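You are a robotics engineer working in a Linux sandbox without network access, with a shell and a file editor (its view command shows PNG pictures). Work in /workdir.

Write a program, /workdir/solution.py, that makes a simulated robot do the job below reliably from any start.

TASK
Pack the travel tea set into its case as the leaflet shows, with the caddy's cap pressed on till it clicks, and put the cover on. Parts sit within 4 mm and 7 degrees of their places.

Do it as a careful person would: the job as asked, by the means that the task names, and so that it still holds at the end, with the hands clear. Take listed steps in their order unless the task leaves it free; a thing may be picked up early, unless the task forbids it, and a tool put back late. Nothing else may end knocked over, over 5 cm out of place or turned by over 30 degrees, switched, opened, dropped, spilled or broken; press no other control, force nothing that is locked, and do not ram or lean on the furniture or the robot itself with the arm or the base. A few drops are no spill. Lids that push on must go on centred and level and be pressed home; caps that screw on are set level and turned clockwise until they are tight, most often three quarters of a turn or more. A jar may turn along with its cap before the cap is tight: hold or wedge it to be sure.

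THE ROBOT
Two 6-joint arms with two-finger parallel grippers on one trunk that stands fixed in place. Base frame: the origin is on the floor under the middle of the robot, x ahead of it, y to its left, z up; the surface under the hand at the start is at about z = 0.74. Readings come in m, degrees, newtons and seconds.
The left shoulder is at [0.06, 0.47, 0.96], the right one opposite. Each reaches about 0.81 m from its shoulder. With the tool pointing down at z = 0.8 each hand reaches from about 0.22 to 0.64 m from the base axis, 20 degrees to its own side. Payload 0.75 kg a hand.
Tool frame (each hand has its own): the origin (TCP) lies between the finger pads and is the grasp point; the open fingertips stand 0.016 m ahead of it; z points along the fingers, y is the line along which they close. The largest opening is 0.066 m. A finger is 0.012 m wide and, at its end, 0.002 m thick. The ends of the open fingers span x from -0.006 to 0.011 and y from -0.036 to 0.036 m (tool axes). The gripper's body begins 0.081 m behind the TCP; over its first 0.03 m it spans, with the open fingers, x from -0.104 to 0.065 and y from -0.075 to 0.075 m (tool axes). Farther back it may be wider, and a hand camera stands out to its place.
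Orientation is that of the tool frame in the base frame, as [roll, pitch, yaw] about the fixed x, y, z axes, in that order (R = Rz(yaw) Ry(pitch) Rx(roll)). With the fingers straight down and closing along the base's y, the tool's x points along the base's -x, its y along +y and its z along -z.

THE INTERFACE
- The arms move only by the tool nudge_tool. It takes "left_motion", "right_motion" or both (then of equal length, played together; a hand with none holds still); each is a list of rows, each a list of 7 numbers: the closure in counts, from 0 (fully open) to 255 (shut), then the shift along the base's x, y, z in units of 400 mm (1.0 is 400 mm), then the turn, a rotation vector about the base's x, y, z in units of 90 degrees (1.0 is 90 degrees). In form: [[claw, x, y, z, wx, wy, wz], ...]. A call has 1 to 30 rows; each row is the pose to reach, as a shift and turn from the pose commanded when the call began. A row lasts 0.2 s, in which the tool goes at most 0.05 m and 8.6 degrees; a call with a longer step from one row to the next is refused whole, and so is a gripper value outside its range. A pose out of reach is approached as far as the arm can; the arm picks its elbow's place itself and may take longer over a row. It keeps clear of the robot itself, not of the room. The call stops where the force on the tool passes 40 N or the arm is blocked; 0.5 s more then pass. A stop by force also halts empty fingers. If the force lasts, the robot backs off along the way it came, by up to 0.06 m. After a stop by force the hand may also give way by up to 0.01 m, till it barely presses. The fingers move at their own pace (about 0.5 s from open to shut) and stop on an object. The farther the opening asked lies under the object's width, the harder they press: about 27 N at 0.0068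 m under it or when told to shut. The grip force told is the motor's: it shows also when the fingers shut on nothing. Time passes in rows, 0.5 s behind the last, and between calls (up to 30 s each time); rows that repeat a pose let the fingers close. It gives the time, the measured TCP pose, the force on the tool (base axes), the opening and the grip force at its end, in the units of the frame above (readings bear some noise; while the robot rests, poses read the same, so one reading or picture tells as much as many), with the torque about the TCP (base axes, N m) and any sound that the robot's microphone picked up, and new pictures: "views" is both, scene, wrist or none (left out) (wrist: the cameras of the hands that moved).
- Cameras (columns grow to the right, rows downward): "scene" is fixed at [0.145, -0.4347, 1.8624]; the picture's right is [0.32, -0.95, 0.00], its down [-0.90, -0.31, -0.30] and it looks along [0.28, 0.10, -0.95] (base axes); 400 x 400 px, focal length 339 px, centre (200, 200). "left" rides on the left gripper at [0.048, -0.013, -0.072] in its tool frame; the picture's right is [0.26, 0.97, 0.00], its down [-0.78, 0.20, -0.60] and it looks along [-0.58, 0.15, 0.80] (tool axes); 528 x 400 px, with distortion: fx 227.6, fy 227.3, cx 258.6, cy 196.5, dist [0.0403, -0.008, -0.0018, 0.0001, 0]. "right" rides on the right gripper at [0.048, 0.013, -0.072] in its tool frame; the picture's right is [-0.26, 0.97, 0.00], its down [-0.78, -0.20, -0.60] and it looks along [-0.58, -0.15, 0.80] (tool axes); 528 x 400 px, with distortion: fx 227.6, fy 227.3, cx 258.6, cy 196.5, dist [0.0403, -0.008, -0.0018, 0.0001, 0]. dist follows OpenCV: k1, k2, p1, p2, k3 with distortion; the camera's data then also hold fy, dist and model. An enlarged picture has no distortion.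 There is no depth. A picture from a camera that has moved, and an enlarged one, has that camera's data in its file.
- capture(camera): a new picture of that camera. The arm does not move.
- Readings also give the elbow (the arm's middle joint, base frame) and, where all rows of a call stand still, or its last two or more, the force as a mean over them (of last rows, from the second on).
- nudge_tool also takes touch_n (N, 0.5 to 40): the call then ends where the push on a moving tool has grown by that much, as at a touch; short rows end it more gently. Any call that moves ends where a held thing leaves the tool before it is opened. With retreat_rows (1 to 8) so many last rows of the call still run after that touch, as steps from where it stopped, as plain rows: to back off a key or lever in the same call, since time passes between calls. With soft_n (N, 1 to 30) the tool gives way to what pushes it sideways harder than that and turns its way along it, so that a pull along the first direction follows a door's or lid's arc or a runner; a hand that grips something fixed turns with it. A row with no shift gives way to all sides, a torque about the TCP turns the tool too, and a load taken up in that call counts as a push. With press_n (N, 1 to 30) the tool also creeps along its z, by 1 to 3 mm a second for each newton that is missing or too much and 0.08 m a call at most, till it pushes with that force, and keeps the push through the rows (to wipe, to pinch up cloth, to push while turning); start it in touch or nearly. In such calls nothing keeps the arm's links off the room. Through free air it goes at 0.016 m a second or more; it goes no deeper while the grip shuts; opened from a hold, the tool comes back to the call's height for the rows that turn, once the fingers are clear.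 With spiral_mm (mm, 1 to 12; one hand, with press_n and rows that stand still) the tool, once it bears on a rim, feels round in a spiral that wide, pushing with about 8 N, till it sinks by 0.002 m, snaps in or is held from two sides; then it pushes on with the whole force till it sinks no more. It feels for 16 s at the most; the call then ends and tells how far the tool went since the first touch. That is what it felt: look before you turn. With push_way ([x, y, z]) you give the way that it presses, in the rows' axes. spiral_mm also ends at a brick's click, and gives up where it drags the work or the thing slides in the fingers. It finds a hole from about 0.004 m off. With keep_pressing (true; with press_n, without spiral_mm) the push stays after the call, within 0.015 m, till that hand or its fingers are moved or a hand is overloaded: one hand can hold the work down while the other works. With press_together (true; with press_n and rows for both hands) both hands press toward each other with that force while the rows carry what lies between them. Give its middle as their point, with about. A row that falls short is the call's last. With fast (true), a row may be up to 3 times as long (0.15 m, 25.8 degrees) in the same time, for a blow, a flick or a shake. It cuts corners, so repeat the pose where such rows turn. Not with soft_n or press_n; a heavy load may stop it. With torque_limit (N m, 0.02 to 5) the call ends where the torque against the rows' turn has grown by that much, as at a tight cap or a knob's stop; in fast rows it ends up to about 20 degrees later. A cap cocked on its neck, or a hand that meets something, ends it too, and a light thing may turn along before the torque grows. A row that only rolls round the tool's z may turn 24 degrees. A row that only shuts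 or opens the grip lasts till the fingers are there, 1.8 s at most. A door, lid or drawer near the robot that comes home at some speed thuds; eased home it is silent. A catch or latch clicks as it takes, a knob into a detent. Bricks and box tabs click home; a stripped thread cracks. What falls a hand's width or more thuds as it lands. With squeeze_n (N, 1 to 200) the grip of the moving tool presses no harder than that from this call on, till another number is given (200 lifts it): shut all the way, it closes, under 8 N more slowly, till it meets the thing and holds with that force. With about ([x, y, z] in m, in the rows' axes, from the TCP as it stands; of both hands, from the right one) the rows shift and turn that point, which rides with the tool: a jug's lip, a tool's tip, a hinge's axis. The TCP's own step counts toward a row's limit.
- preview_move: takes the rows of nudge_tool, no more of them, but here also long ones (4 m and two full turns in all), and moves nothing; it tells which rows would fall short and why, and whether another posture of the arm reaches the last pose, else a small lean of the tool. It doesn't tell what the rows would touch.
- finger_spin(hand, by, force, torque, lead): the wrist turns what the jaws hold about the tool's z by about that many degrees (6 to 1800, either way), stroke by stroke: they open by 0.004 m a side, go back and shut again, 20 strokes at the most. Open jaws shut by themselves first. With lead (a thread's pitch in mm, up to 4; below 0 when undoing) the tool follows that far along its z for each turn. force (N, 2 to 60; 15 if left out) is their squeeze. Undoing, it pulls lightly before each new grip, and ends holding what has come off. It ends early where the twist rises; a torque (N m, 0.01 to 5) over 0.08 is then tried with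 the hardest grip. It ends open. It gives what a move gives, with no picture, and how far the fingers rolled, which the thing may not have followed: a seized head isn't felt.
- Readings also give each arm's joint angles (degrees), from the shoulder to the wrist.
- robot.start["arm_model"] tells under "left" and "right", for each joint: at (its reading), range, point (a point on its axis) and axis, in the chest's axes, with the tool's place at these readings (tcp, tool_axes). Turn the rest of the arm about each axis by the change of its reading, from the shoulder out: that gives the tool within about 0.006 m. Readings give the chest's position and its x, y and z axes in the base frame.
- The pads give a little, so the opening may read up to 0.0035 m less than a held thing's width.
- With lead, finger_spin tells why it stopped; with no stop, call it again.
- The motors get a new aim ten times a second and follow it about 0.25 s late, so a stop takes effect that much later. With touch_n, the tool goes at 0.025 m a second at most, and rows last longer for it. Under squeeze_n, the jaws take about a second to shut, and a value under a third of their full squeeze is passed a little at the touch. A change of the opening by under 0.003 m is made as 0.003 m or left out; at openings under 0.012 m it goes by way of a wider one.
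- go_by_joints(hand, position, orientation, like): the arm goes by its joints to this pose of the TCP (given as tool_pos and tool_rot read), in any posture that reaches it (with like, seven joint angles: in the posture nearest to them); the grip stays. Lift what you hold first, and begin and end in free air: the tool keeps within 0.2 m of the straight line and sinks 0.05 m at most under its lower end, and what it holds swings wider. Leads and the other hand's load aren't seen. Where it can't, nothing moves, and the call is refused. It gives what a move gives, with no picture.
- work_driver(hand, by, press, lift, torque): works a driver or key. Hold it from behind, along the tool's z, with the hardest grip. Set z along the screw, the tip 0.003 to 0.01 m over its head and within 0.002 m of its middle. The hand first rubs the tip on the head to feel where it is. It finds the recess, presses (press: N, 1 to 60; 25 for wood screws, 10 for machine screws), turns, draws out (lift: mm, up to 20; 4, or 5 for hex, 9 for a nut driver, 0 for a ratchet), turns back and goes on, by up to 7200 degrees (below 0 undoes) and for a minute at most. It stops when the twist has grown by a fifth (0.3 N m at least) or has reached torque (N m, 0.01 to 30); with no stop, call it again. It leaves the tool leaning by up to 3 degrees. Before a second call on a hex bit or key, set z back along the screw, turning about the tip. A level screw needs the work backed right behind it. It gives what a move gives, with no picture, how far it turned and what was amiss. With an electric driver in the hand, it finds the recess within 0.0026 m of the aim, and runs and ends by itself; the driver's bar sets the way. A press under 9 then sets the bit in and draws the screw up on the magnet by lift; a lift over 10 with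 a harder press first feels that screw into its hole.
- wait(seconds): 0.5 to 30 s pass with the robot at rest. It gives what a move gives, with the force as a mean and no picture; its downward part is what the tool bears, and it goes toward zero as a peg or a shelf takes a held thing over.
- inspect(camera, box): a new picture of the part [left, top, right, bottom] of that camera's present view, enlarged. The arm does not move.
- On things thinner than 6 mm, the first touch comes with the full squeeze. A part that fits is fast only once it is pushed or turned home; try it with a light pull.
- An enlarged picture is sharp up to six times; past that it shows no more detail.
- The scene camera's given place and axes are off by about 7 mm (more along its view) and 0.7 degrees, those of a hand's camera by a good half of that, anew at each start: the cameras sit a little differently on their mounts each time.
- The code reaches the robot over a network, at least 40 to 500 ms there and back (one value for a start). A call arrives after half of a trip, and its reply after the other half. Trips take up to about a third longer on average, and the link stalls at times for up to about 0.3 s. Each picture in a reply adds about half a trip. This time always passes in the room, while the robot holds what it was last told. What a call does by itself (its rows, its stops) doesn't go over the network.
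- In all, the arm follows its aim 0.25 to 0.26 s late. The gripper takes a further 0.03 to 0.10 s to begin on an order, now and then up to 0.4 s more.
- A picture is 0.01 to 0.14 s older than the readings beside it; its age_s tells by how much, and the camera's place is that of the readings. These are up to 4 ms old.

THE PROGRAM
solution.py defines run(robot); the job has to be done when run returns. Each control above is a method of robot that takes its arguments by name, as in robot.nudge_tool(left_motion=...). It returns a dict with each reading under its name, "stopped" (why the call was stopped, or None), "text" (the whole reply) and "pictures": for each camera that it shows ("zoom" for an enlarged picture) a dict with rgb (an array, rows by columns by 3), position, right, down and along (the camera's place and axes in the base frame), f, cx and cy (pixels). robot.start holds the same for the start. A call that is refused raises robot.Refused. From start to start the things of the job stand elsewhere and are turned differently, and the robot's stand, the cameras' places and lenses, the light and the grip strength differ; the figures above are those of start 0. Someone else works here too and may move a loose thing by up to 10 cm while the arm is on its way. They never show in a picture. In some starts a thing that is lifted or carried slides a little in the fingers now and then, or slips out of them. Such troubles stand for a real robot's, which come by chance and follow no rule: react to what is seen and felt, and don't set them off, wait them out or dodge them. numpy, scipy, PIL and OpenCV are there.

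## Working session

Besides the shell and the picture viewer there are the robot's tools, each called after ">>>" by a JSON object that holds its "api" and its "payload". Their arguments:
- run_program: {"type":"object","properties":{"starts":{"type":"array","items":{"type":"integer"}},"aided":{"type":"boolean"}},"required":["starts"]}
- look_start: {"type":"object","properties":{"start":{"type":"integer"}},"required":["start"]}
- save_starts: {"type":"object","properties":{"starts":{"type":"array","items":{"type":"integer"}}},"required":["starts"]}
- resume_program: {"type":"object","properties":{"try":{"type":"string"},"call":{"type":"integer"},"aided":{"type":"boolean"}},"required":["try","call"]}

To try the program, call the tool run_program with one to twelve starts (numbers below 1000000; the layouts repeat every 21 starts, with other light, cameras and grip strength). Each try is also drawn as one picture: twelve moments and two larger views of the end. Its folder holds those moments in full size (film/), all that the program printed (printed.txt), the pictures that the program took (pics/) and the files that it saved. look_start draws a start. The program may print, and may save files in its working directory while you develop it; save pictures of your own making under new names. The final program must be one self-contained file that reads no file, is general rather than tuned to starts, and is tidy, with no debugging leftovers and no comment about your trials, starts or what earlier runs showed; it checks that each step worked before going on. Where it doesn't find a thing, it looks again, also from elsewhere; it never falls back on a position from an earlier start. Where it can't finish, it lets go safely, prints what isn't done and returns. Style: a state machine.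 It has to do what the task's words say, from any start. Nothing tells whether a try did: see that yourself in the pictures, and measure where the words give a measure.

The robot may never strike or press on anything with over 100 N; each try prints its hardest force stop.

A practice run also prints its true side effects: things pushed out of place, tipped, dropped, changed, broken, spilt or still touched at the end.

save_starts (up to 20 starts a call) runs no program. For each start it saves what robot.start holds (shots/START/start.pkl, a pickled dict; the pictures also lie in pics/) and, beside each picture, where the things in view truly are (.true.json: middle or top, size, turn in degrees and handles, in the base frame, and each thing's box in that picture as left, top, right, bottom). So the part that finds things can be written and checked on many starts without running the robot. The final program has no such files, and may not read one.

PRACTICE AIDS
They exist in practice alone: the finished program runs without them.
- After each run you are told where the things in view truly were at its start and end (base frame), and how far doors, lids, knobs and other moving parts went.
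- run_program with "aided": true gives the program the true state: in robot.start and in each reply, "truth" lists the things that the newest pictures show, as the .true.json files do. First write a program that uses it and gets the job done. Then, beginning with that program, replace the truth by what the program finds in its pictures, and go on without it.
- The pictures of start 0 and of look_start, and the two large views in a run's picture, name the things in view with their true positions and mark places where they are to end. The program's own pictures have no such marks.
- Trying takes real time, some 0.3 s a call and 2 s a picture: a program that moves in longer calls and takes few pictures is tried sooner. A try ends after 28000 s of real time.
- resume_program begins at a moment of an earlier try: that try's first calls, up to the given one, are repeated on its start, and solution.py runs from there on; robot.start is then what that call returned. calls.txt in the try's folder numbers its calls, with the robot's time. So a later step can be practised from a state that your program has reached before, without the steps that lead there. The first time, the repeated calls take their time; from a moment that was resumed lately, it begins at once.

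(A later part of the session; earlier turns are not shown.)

```bash
cd /workdir/tools && python an.py 029 | cut -c1-420
```

```text
##### 029_start212
survey@0 | white cup Rs | black cup Rs | caddy Rs 
    DROP 113 caddy goal let go at [0.533, -0.448, 0.861] tilt 7 -> [([0.79, -0.789, 0.763], 90)]
       recover@113 search@114 [lost caddy @117] search@121 search@160 search@167 search@206 search@213 | pot Rs 
    DROP 267 pot way let go at [0.53, -0.249, 0.855] tilt 8 -> [([0.52, -0.261, 0.773], 0)]
       recover@267 search@268 [lost pot @271] | pitcher Rs(9) 
    DROP 292 pitcher goal let go at [0.531, -0.366, 0.859] tilt 3 -> [([0.527, -0.357, 0.78], 0)]
       recover@292 search@293 [lost pitcher @297] finish@301 
END calls=304 t=714 cpu=128 wall=792 lef
##### 029_start213
survey@0 | white cup Rs | black cup Lt Rs | pitcher Lt 
    DROP 142 pitcher lift let go at [0.624, 0.22, 0.864] tilt 34 -> [([0.622, 0.212, 0.778], 0)]
       recover@142 search@143 [lost pitcher @146] Lt Rs | caddy Lt 
    DROP 226 caddy lift let go at [0.723, 0.217, 0.86] tilt 24 -> [([0.761, 0.247, 0.771], 0)]
       recover@226 search@227 [lost caddy @230] | pot Lt 
    DROP 248 pot lift let go at [0.638, 0.067, 0.855] tilt 23 -> [([0.643, 0.058, 0.771], 0)]
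       recover@248 search@249 [lost pot @252] Lt Rs [lost green cup @285] search@306 make_room@316 search@316 [lost caddy @318] make_room@318 make_room@318 search@318 make_room@320 make_room@320 finish@320 
END calls=323 t=613 cpu=90 wall=673 left
##### 029_start214
survey@0 | white cup Rs | black cup Lt Rs Rs | pitcher Lt 
    DROP 164 pitcher goal let go at [0.309, -0.01, 0.863] tilt 33 -> [([0.302, -0.103, 0.767], 92)]
       recover@164 search@165 [lost pitcher @168] Rs(9) search@179 Rs | caddy Lt 
    DROP 236 caddy way let go at [0.344, 0.014, 0.864] tilt 11 -> [([0.388, -0.773, 0.023], 90)]
       recover@236 search@237 [lost caddy @242] search@246 search@286 Rt(14) search@298 search@306 | pot Lt 
    DROP 365 pot goal let go at [0.323, -0.015, 0.856] tilt 13 -> [([0.327, -0.022, 0.763], 0)]
       recover@365 search@366 [lost pot @370] Rs finish@404 
END calls=408 t=957 cpu=157 wall=1046 le
##### 029_start215
survey@0 | black cup Lt Rs | white cup Rs | pot Ls [lost pot @135] Ls(20) 
    DROP 149 pot lift let go at [0.754, 0.218, 0.856] tilt 17 -> [([0.803, 0.299, 0.763], 180)]
       recover@149 search@150 [lost pot @153] search@153 search@190 search@195 search@231 search@236 | caddy Lt 
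    DROP 294 caddy lift let go at [0.579, 0.081, 0.863] tilt 12 -> [([0.592, 0.082, 0.779], 0)]
       recover@294 search@295 [lost caddy @298] Lt Rs | pitcher Ls <367 stopped in row 9 (left hand): the held thing left the tool; t> <BLOCKED 367 ('stopped in row 9 (left hand): the held thing left the tool; the commanded pose ['step', 'carry',> recover@367 search@368 [lost pitcher @372] Lt(17) Rs make_room@437 finish@437 
END calls=441 t=1084 cpu=160 wall=1097 l
##### 029_start216
survey@0 | white cup Rs | black cup Lt Rs | pitcher Lt 
    DROP 141 pitcher lift let go at [0.609, 0.303, 0.863] tilt 31 -> [([0.672, 0.318, 0.767], 92)]
       recover@141 search@142 [lost pitcher @145] | pot Ls 
    DROP 165 pot way let go at [0.622, 0.051, 0.853] tilt 6 -> [([0.623, 0.055, 0.771], 6)]
       recover@165 search@166 [lost pot @170] Ls | caddy Lt 
    DROP 221 caddy way let go at [0.383, 0.033, 0.865] tilt 30 -> [([0.382, 0.034, 0.779], 0)]
       recover@221 search@222 [lost caddy @225] Rs | pitcher Lt(20) Lt(25) Lt(10) Lt(21) Lt(11) Rs | infuser Rs 
    DROP 387 infuser lift let go at [0.534, 0.072, 0.851] tilt 25 -> [([0.532, 0.086, 0.766], 0)]
       recover@387 search@388 [lost infuser @393] Rs | cover Rs 
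    DROP 453 cover goal let go at [0.502, -0.139, 0.912] tilt 0 -> [([0.506, -0.135, 0.81], 0)]
       recover@453 search@454 [lost cover @458] finish@462 
END calls=465 t=1031 cpu=194 wall=1152 l
##### 029_start217
survey@0 | black cup Ls | white cup Ls | caddy Ls 
    DROP 118 caddy goal let go at [0.368, -0.122, 0.859] tilt 16 -> [([0.414, -0.248, 0.771], 180)]
       recover@118 search@119 [lost caddy @124] Rt(23) Rs search@137 [lost caddy @140] Rt(20) Ls | pot Lt 
    DROP 215 pot lift let go at [0.58, 0.273, 0.858] tilt 28 -> [([0.589, 0.275, 0.771], 0)]
       recover@215 search@216 [lost pot @219] Lt Rs | pitcher Lt 
    DROP 295 pitcher way let go at [0.383, 0.15, 0.861] tilt 5 -> [([0.383, 0.145, 0.778], 0)]
       recover@295 search@296 [lost pitcher @299] Rs | infuser Lt 
    DROP 349 infuser lift let go at [0.671, 0.296, 0.851] tilt 6 -> [([0.908, 0.266, 0.765], 81)]
       recover@349 search@350 [lost infuser @353] search@357 search@393 search@402 make_room@438 search@438 make_room@443 make_room@443 finish@443 
END calls=446 t=1015 cpu=222 wall=1061 l
##### 029_start218
survey@0 | white cup Rs | black cup Lt Rs | pitcher Lt 
    DROP 141 pitcher lift let go at [0.674, 0.255, 0.862] tilt 13 -> [([0.761, 0.194, 0.767], 92)]
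       recover@141 search@142 [lost pitcher @145] | pot Lt 
    DROP 165 pot way let go at [0.377, 0.022, 0.857] tilt 11 -> [([0.378, 0.017, 0.768], 16)]
       recover@165 search@166 [lost pot @172] Rs | caddy Lt 
    DROP 224 caddy goal let go at [0.309, -0.014, 0.865] tilt 12 -> [([0.347, -0.033, 0.771], 0)]
       recover@224 search@225 [lost caddy @228] Rs | pitcher Lt(23) withdraw@273 Lt(25) withdraw@285 Lt(27) withdraw@298 Lt(29) withdraw@308 Lt(31) withdraw@318 Lt(33) Lt(10) Rs Lt(10) Lt(9) Lt(10) Rs | infuser Lt 
    DROP 447 infuser lift let go at [0.552, 0.079, 0.854] tilt 26 -> [([0.551, 0.067, 0.766], 0)]
       recover@447 search@448 [lost infuser @451] Rs Rs | cover Rs 
    DROP 539 cover goal let go at [0.506, -0.164, 0.921] tilt 4 -> [([0.504, -0.163, 0.81], 0)]
       recover@539 search@540 [lost cover @544] finish@548 
END calls=551 t=1152 cpu=244 wall=1277 l
##### 029_start219
survey@0 | white cup Rs | black cup Lt Rs | pot Lt 
    DROP 151 pot way let go at [0.43, 0.059, 0.861] tilt 21 -> [([0.406, 0.013, 0.767], 14)]
       recover@151 search@152 [lost green cup,pot @155] Rs | caddy Ls 
    DROP 209 caddy way let go at [0.51, -0.028, 0.865] tilt 18 -> [([0.661, -0.103, 0.762], 90)]
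       recover@209 search@210 [lost caddy @215] Rt(17) Ls | pitcher Lt 
    DROP 290 pitcher lift let go at [0.675, 0.202, 0.863] tilt 8 -> [([0.701, 0.283, 0.767], 92)]
       recover@290 search@291 [lost pitcher @294] Lt(17) Lt(9) Rs | infuser Lt 
    DROP 398 infuser lift let go at [0.496, 0.103, 0.851] tilt 21 -> [([0.493, 0.096, 0.766], 0)]
       recover@398 search@399 [lost infuser @403] [lost green cup @407] Lt Rs | cover Rs 
    DROP 478 cover lift let go at [0.48, -0.553, 0.917] tilt 3 -> [([0.476, -0.546, 0.8], 0)]
       recover@478 search@479 [lost cover @482] Rs finish@514 
END calls=517 t=999 cpu=140 wall=1101 le
##### 029_start220
survey@0 | white cup Rs | black cup Rs | caddy Rs 
    DROP 114 caddy way let go at [0.538, -0.145, 0.86] tilt 4 -> [([0.555, -0.174, 0.78], 76)]
       recover@114 search@115 [lost caddy @118] Rt(14) Rs(8) | pot Lt 
    DROP 172 pot lift let go at [0.57, 0.076, 0.854] tilt 10 -> [([0.565, 0.062, 0.771], 0)]
       recover@172 search@173 [lost pot @176] Lt Rs | pitcher Lt 
    DROP 250 pitcher lift let go at [0.633, 0.157, 0.865] tilt 33 -> [([0.731, 0.182, 0.767], 92)]
       recover@250 search@251 [lost pitcher @255] Lt(29) Lt(10) Rs | infuser Lt 
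    DROP 356 infuser way let go at [0.525, -0.012, 0.852] tilt 11 -> [([0.522, -0.028, 0.766], 0)]
       recover@356 search@357 [lost infuser @363] Rs <381 stopped in row 6 (right hand): the held thing left the tool; > <BLOCKED 381 ('stopped in row 6 (right hand): the held thing left the tool; the commanded pos ['carry', 'carry'> recover@381 search@382 [lost infuser @385] Rs | cover Rs 
    DROP 444 cover way let go at [0.503, -0.378, 0.912] tilt 3 -> [([0.516, -0.353, 0.828], 11)]
       recover@444 search@445 [lost cover @449] search@453 search@493 search@500 search@539 search@546 finish@585 
END calls=588 t=1263 cpu=119 wall=1226 l
##### 029_start221
survey@0 | white cup Rs | black cup Lt Rs | caddy Lt 
    DROP 142 caddy lift let go at [0.579, 0.08, 0.859] tilt 5 -> [([0.591, 0.07, 0.779], 0)]
       recover@142 search@143 [lost caddy @146] Lt Rs [lost caddy @182] Rs Rs | pitcher Lt 
    DROP 230 pitcher lift let go at [0.637, 0.277, 0.859] tilt 15 -> [([0.705, 0.259, 0.767], 92)]
       recover@230 search@231 [lost pitcher @234] | pot Lt 
    DROP 254 pot goal let go at [0.324, -0.013, 0.858] tilt 16 -> [([0.318, -0.013, 0.763], 0)]
       recover@254 search@255 [lost pot @258] Rs | pitcher Lt(17) Rs(8) Rt(14) Rs | infuser Rs 
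    DROP 382 infuser lift let go at [0.489, 0.073, 0.853] tilt 12 -> [([0.497, 0.064, 0.766], 0)]
       recover@382 search@383 [lost infuser @388] Rs | cover Rs 
    DROP 450 cover lift let go at [0.482, -0.49, 0.92] tilt 4 -> [([0.485, -0.481, 0.8], 0)]
       recover@450 search@451 [lost cover @455] Rs finish@495 
END calls=498 t=930 cpu=139 wall=1035 le
```

```bash
cd /workdir; ls; wc -l src/*.py
```

```text
build.py
exp
out
pics
runs
shots
sol_026.py
sol_pretidy.py
solution.py
src
src_024
src_025
src_027
src_028
src_pretidy
src_v1
start0
tools
   160 src/a_core.py
   308 src/b_shapes.py
   257 src/c_view.py
    69 src/d_map.py
   156 src/e_arm.py
   361 src/f_find.py
   261 src/g_plan.py
   424 src/h_job.py
  1996 total
```

```bash
cd /workdir; cat src/f_find.py
```

```text
# ---------------------------------------------------------------- finding and tracking things

TABLE = 0.74
# Ranges of x and y in which things are looked for first.
WORKTOP = ((0.24, 0.76), (-0.45, 0.46))
AREAS = {"case": ((0.3, 0.7), (-0.5, 0.2)), "board": ((0.35, 0.65), (-0.15, 0.42)),
         "cover": ((0.3, 0.7), (-0.85, -0.25)), "basket": ((0.46, 0.66), (0.15, 0.75)),
         "leaflet": ((0.68, 0.9), (-0.5, 0.1))}
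SHAPES = {"case": CASE, "board": BOARD, "cover": COVER, "basket": BASKET, "leaflet": LEAFLET, **PARTS}
ROLLS = (0, -20, 20, -42, 42)  # how the scoop may lie
STANDING, ASKEW = spread(15, 0.15, 15, rise=0.3), spread(15, 15)


def yaws(step, span=(0, 360)):
    """Rotations about the vertical, every so many degrees."""
    return turn(2, np.arange(*span, step) * DEG)


def lattice(area, step, z, rotations=np.eye(3)[None]):
    """Poses on a grid over ranges of x and y, with each of some rotations."""
    places = np.stack(np.meshgrid(*(np.arange(*span, step) for span in area), [z]), -1).reshape(-1, 1, 3)
    return pose(rotations, places).reshape(-1, 4, 4)


def around(point, reach):
    """Ranges of x and y round a point."""
    return [(point[k] - reach, point[k] + reach) for k in (0, 1)]


def search_area(name, misses):
    """Where to look for a thing: farther to the sides each time that it has been missed."""
    x, (right, left) = AREAS.get(name, WORKTOP)
    return x, (right - 0.2 * misses, left + 0.2 * misses)


def peaks(shots, patches, poses, count, apart, others=()):
    """The poses that agree best with the shots' colours and lie well apart, each nudged to its best."""
    score, result = likeness(shots, patches, poses), []
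    step = spread(0.12 * apart / MM, 0.0, 4.0, 0.0)
    while len(result) < count and score.max(initial=0) > 0.1:
        T = poses[score.argmax()]
        score[norm(poses[:, :2, 3] - T[:2, 3], axis=1) < apart] = 0
        trials = pose(None, T[:3, 3]) @ exp6(Fit.DRAWS[::8] * step) @ pose(T[:3, :3])
        fine = likeness(shots, patches, trials, others)
        result.append((fine.max(), trials[fine.argmax()]))
    return sorted(result, key=lambda entry: -entry[0])


def viewers(shots, shape, T, count):
    """Up to so many of the shots that show a shape best."""
    points = apply(T, shape.points[::max(1, len(shape.points) // 40)])
    merit = [shot.shows(points).mean() / norm(shot.camera[:3, 3] - points.mean(0)) for shot in shots]
    return [shots[i] for i in np.argsort(merit)[::-1][:count] if merit[i] > 0.3]


def toppled(shape, R):
    """How a part rests when tipped over by a rotation: its pose over the origin, and its patches."""
    rest = pose(R, np.r_[-(R @ shape.middle)[:2], -(shape.points @ R[2]).min()])
    ring = circle(1.0, 0.0, 20)[:, :3] / MM
    reach = (apply(rest, shape.points) @ ring.T).max(0)[:, None] + 8 * MM
    if shape.round:
        patches = [(points, normals, (paints[0] + " lit",)) for points, normals, paints in shape.patches[-2::-1]]
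    else:
        patches = [(points, normals @ R, paints) for points, normals, paints in shape.patches[:-1]]
    return rest, patches + shape.sole + [(apply(inv(rest), reach * ring), unit(ring + 0.3 * UP) @ R, GROUND)]


def end_for_end(shape, T):
    """Where a round thing lies on its side, the poses in which it lies there the other way round."""
    lying = shape.round and abs(lean(T) - 90 * DEG) < 22 * DEG
    return [T @ pose(turn(0, np.pi), (shape.height + by * MM) * UP) for by in (0, -10, 10) if lying]


def lowest(shape, T):
    """The height of a shape's lowest point."""
    return apply(T, shape.points)[:, 2].min()


def foot(shape, T):
    """The height of the highest point of a shape's foot."""
    return T[2, 3] + norm(T[2, :2] * shape.corners[-1, :2])


def pinched(name, grip):
    """A grip (the tool's pose in a thing's frame) once the fingers have centred and squared the thing."""
    T = inv(grip)
    if not SHAPES[name].round:
        T = pose(turn(2, np.arctan(T[0, 1] / T[1, 1]))) @ T
    return inv(shifted(T, [0.0, -apply(T, apply(grip, TIP * MM * UP) * [1, 0, 1])[1], 0.0]))


def in_hand(shot, name, grip, others, floor):
    """A fit of a held thing, and whether it has slid from a grip: it can only do so between the pads,
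    and no lower than a floor."""
    shape, start = SHAPES[name], shot.tool @ inv(grip)
    pads = shot.tool @ pose(None, (PAD_X * MM, 0.0, 0.012))
    firm = Fit([shot], shape, start, np.r_[1.2 * MM, 0.4 * MM, 1.2 * MM, 1.2 * DEG, 1.5 * DEG, 0.5 * DEG], others, pads)
    best, loose = firm, np.r_[3 * MM, 0.5 * MM, 3 * MM, 3 * DEG, 5 * DEG, 0.5 * DEG]
    for angle, slide in itertools.product((0, -10, 10, -22, 22), (0, 6, 12, 19, 26)):
        if best.support < 0.85 or not (slide or angle):
            slid = pads @ pose(turn(1, angle * DEG), -slide * MM * pads[2, :3] * [1, 0, 1]) @ inv(pads) @ start
            fit = Fit([shot], shape, slid, loose, others, pads)
            held = shape.gap(apply(inv(fit.T) @ pads, 5 * MM * UP)) < 2 * MM
            if fit.merit > best.merit and held and lowest(shape, fit.T) > floor - 6 * MM:
                best = fit
    return (best, True) if best.merit > firm.merit + 0.06 and best.support > 0.7 else (firm, False)


class Scene:
    """The bodies in the room, kept up to date from every picture. packed holds the places of the things
    in the case, lost names what has to be looked for, and strays what did not fit in the last shot."""

    def __init__(self, arms):
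        self.map, self.shapes, self.bodies, self.packed = Map(arms), dict(SHAPES), {}, {}
        self.lost, self.strays = set(), set()

    def others(self, *names):
        """The bodies whose places are known, but for those named. With the case goes what is in it."""
        gone = self.lost.union(names)
        gone.update(self.packed if "case" in gone else ())
        return [body for name, body in self.bodies.items() if name not in gone]

    def seat(self, name):
        """The pose in which a thing belongs. What nests in the pot has play, and uses it to keep over the pocket."""
        parent, place, _ = SEATS[name]
        T = levelled(self.bodies[parent].T) @ pose(None, np.array(place) * MM)
        return shifted(T, capped((self.seat("pot") - T)[:3, 3] * [1, 1, 0], 1.3 * MM)) if name in NESTED else T

    def awaited(self, name):
        """Whether a thing has a seat that is ready for it."""
        return name in SEATS and SEATS[name][0] in ("case", *self.packed) and "case" in self.bodies

    def seated(self, name, tries):
        """Whether a thing is down in its seat. It cannot sit too deep, however it may look.
        What has play has to sit near the middle, above all in the first tries; the cover centres itself."""
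        body, off = self.bodies[name], inv(self.seat(name)) @ self.bodies[name].T
        miss = body.middle - self.seat("pot" if name in NESTED else name)[:3, 3]
        limit = min(2.4 + 0.2 * tries, 3.8) if name in NESTED else 3.8 if name in PARTS else 9
        return norm(miss[:2]) < limit * MM and foot(body.shape, off) < 3.8 * MM and lean(off) < 6 * DEG

    def pack(self, name):
        """From now on a thing rides with the case, upright and within the play of its seat."""
        body, seat = self.bodies[name], self.seat(name)
        miss = (apply(body.T, body.shape.height * UP) - seat[:3, 3]) * [1, 1, 0]
        T = pose(levelled(body.T)[:3, :3], seat[:3, 3] + capped(miss, (2.4 if name in NESTED else 1.4) * MM))
        self.packed[name] = inv(levelled(self.bodies["case"].T)) @ T
        self.shapes["case"] = self.bodies["case"].shape = filled(self.packed)
        self.carry_along()

    def level(self, points):
        """The height of the table, the board or the case at some places."""
        level = np.full(points.shape[:-1], TABLE)
        for body in self.others(*PARTS, "cover", "basket", "leaflet"):
            level[body.gap(points * [1, 1, 0] + (TABLE + 4 * MM) * UP) < 0] = TABLE + body.shape.height
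        return level

    def flat(self, name, T):
        """The pose in which a thing would stand upright at a pose's place."""
        place = apply(T, SHAPES[name].middle)
        place[2] = self.level(place) if name in PARTS else TABLE
        if self.awaited(name) and norm(place[:2] - self.seat(name)[:2, 3]) < 5 * MM:
            place[2] = self.seat(name)[2, 3]
        return pose(levelled(T)[:3, :3] if SHAPES[name].round else turn(2, heading(T)), place)

    def put(self, name, T, sigma=ASKEW):
        """Take a body to be at a pose, whatever was known of it."""
        body = self.bodies.setdefault(name, Body(name, self.shapes[name], T))
        body.T = T
        self.map.assume(body, sigma)
        self.lost.discard(name)

    def enter(self, name, T):
        """Put a body flat on the ground if it nearly is so, and else as it is."""
        flat = self.flat(name, T)
        if lean(T) < 6 * DEG and abs(flat[2, 3] - T[2, 3]) < 3.5 * MM:
            self.put(name, flat, STANDING)
        else:
            self.put(name, T)
        self.carry_along()

    def carry_along(self):
        """Keep what is packed in its place in the case."""
        for name, place in self.packed.items():
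            self.put(name, self.bodies["case"].T @ place, spread(1.0, 0.3, 5, rise=0.5))

    def sightings(self, shots, sigma, names):
        """Fit the named bodies in each shot, near where they are taken to be."""
        result = []
        for name in names:
            body = self.bodies[name]
            for shot in viewers(shots, body.shape, body.T, 6 if name in PARTS else len(shots)):
                fit = Fit([shot], body.shape, body.T, sigma, self.others(name))
                if fit.support > 0.55 and fit.count > 30:
                    result.append(sighting(shot, body, fit))
        return result

    def find_cameras(self, shots):
        """Find how each camera sits on its hand, from the fingers' edges."""
        found = []
        for shot in shots:
            fit = max((Fit([shot], shot.fingers, shot.camera @ inv(mount), spread(6, 0.45))
                       for mount in (shot.arm.mount, shot.arm.given_mount)), key=lambda fit: fit.support)
            if fit.support > 0.75:
                fit.information *= 0.2
                found.append(sighting(shot, None, fit))
                self.map.solve(found)
        self.map.solve(found, keep=True)
        for shot in shots:
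            shot.mask_fingers()

    def find_landmark(self, shots, name, area, twin):
        """Find the case or the board while the arms' readings are still some degrees off.
        Its twin is the turn after which it looks much the same."""
        shape, options = SHAPES[name], []
        for _, found in peaks(shots, shape.patches, lattice(area, 0.025, TABLE, yaws(12)), 1, 0.08):
            for T in (found, found @ pose(turn(2, twin))):
                fits = []
                near = lattice(around(T[:3, 3], 0.045), 0.013, TABLE, T[:3, :3] @ yaws(6, (-12, 13)))
                for shot in viewers(shots, shape, T, 8):
                    for _, start in peaks([shot], shape.patches, near, 1, 0.05):
                        rough = Fit([shot], shape, start, spread(8, 3.5, rise=15))
                        fit = Fit([shot], shape, rough.T, spread(4, 2, rise=8))
                        if fit.support > 0.6 and fit.count > 60:
                            fits.append((shot, fit))
                options.append((sum(fit.count * (fit.support - 0.5) for _, fit in fits), T, fits))
        _, T, fits = max(options, key=lambda option: option[0], default=(0, None, []))
        if fits:
            self.enter(name, T)
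        return [sighting(shot, self.bodies[name], fit) for shot, fit in fits]

    def judge(self, shots, name, T):
        """A thing's pose near a guess, with a score from its edges and colours.
        It is taken to stand flat unless a tilted pose fits clearly better."""
        shape, others = self.shapes[name], self.others(name)
        shots, tipped = viewers(shots, shape, T, 5), shape.round and lean(T) > 35 * DEG
        patches = toppled(shape, T[:3, :3])[1] if tipped else shape.patches

        def rated(start, sigma, trust, patches=patches):
            fit = Fit(shots, shape, start, sigma, others)
            sound = fit.support > 0.5 and lowest(shape, fit.T) > TABLE - 7 * MM
            merit = trust * fit.support * sound * likeness(shots, patches, fit.T[None], others)[0]
            return merit, fit.support, fit.T

        if not shape.outlines and not len(shape.edges):
            return likeness(shots, patches, T[None], others)[0], T
        flat, standing = self.flat(name, T), spread(15 if name == "basket" else 5, 0.3, 6, rise=0.7)
        options = [rated(T, spread(6, 9), 0.87) if tipped else rated(flat, standing, 1.0)]
        if name == "scoop" and options[0][1] < 0.85:
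            for roll in (*ROLLS, 180):
                rest, rolled = toppled(shape, turn(0, roll * DEG))
                options.append(rated(flat @ rest, spread(3, 3, 5, rise=2), 0.9 - abs(roll) / 1500, rolled))
        elif shape.round and (tipped or options[0][1] < 0.8):
            middle = pose(None, shape.middle)
            for draws in Fit.DRAWS.reshape(-1, 4, 6).swapaxes(0, 1):
                trials = T @ middle @ exp6(draws * spread(4, 12, 4)) @ inv(middle)
                options.append(rated(trials[likeness(shots, patches, trials).argmax()], spread(2.5, 6), 0.87))
            options.append(rated(max(options, key=lambda option: option[0])[2], spread(1.5, 4), 0.87))
        return max(options, key=lambda option: option[0])[::2]

    def candidates(self, shots, name, area, tilt):
        """Likely poses of a thing within an area, standing or tipped over, each with its score."""
        shape, result = self.shapes[name], []
        rest, patches = toppled(shape, turn(0, tilt)) if tilt else (np.eye(4), shape.patches)
        if name in PARTS:
            rotations = yaws(360) if shape.round and tilt in (0, np.pi) else yaws(20 if shape.round else 12)
            poses, apart = lattice(area, 0.01 if tilt else 0.007, TABLE + 4 * MM, rotations), 0.03
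            if name in self.bodies:
                poses[:, 2, 3] = np.maximum(self.level(poses[:, :3, 3]), poses[:, 2, 3])
            for body in self.others(name, "board"):
                poses = poses[body.gap(poses[:, :3, 3] + 10 * MM * UP) > (20 if body.name == "leaflet" else 6) * MM]
        else:
            poses, apart = lattice(area, 0.02, TABLE, yaws(10)), 0.06
        for score, T in peaks(shots, patches, poses @ rest, 8 if tilt else 4, apart, self.others(name)):
            if score > max([0.25] + [entry[0] for entry in result]):
                result += [(*self.judge(shots, name, guess), name) for guess in [T] + end_for_end(shape, T)[:1]]
        return result

    def find(self, shots, names, area):
        """Look for things where they were or belong, and then all over an area, standing and lying."""
        names, found = list(names), []
        self.lost.update(names)
        for name in filter(self.bodies.get, names):
            last = self.bodies[name].T
            guesses = [last] + ([pose(levelled(last)[:3, :3], self.seat(name)[:3, 3])] if self.awaited(name) else [])
            found += [(*self.judge(shots, name, T), name) for T in guesses]
        for tilts, needed in (((), 0.6), ((0,), 0.42), ((55,), 0.42), ((90, 180), 0.3)):
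            found += [entry for name in names for tilt in tilts if not tilt or SHAPES[name].round and len(shots) > 1
                      for entry in self.candidates(shots, name, area, tilt * DEG)]
            for score, T, name in sorted(found, key=lambda entry: -entry[0]):
                middle, rivals = apply(T, SHAPES[name].middle), self.others("board", "case", *self.packed)
                if name in names and score > needed and all(body.gap(middle) > 4 * MM for body in rivals):
                    self.enter(name, T)
                    names.remove(name)

    def survey(self, shots, misses):
        """Calibrate the arms on the case and the board, and find everything else."""
        self.find_cameras(shots)
        self.map.solve([entry for name, twin in (("case", np.pi), ("board", np.pi / 2))
                        for entry in self.find_landmark(shots, name, search_area(name, misses), twin)])
        if "case" not in self.bodies:
            return
        for sigma in (spread(6, 1.5), spread(3, 1.0)):
            self.map.solve(self.sightings(shots, sigma, list(self.bodies)))
        for name in ("cover", "basket", "leaflet"):
            self.find(shots, [name], search_area(name, misses))
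        self.find(shots, PARTS, WORKTOP)
        for sigma, keep in ((spread(2.5, 1.5), False), (spread(1.5, 1.0), True)):
            self.map.solve(self.sightings(shots, sigma, [body.name for body in self.others("basket", "leaflet")]), keep)

    def track(self, shot, body, loose):
        """A body's fit in a shot. A loose part may have been nudged or tilted, and the scoop may lie rolled."""
        shape, others, flat = body.shape, self.others(body.name), self.flat(body.name, body.T)
        firm = Fit([shot], shape, body.T, spread(2.0, 0.8), others, shot.tool)
        starts, standing = [], spread(2.5, 0.5, 2.5, rise=1.2)
        if loose:
            starts += [(flat, standing)] + [(T, spread(4, 4)) for T in [body.T] + end_for_end(shape, body.T)]
        if loose and body.name == "scoop":
            starts += [(flat @ pose(None, (0, aside * MM, 0)), standing) for aside in (-3, 3)]
            starts += [(flat @ toppled(shape, turn(0, roll * DEG))[0], spread(4, 4)) for roll in ROLLS[1:]]
        best = max([firm] + [Fit([shot], shape, T, sigma, others) for T, sigma in starts],
                   key=lambda fit: fit.merit - 0.03 * (lean(fit.T) > 6.5 * DEG) + 0.02 * (fit is firm))
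        if best.support > 0.7 and norm(best.T[:3, 2] - body.T[:3, 2]) > 6.5 * DEG:
            self.enter(body.name, best.T)
        return best

    def shown(self, shot, name, T):
        """How well a thing's own colours show at a pose."""
        shape = self.shapes[name]
        patches = toppled(shape, T[:3, :3])[1] if shape.round and lean(T) > 35 * DEG else shape.patches
        return likeness([shot], patches[:-1], T[None], self.others(name))[0]

    def observe(self, shot, held, focus):
        """Bring the map and the arm's calibration up to date with a shot, and return the fits made.
        The body in focus may have been nudged; any other that plainly is not where it should be is lost."""
        seen, fits, self.strays = [], {}, set()
        for body in self.others("basket", "leaflet", held, *(set(self.packed) - {focus})):
            if norm(body.middle - shot.camera[:3, 3]) < 0.3 + body.shape.size:
                fit = self.track(shot, body, body.name == focus and focus in PARTS and focus not in self.packed)
                if fit.count <= 30:
                    continue
                entry, error = sighting(shot, body, fit), log6(inv(fit.T) @ body.T)
                moved = error @ inv(inv(entry[3]) + np.diag(spread(1.5, 2.0) ** 2)) @ error > 9
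                doubtful = fit.support < 0.8 and body.name in PARTS
                if fit.support < 0.5 or (doubtful and self.shown(shot, body.name, fit.T) < 0.17):
                    self.strays.add(body.name)
                elif fit.support > 0.58 + 3 / fit.count and (body.name == focus or not moved or fit.merit > 0.72):
                    seen.append(entry)
                    fits[body.name] = fit
                    if moved or body.name == focus:
                        self.map.loosen(body, spread(5, 0.0, 3, rise=0.0) if moved else spread(1.0, 0.0, 0.4, rise=0.0))
        self.map.solve(seen, keep=True)
        shot.arm.play = shot.play
        if focus in self.packed and focus in fits:
            self.pack(focus)
        self.carry_along()
        for name in self.strays.difference(("case", "board"), self.packed):
            if self.shown(shot, name, self.bodies[name].T) < 0.2:
                self.lost.add(name)
        return fits
```

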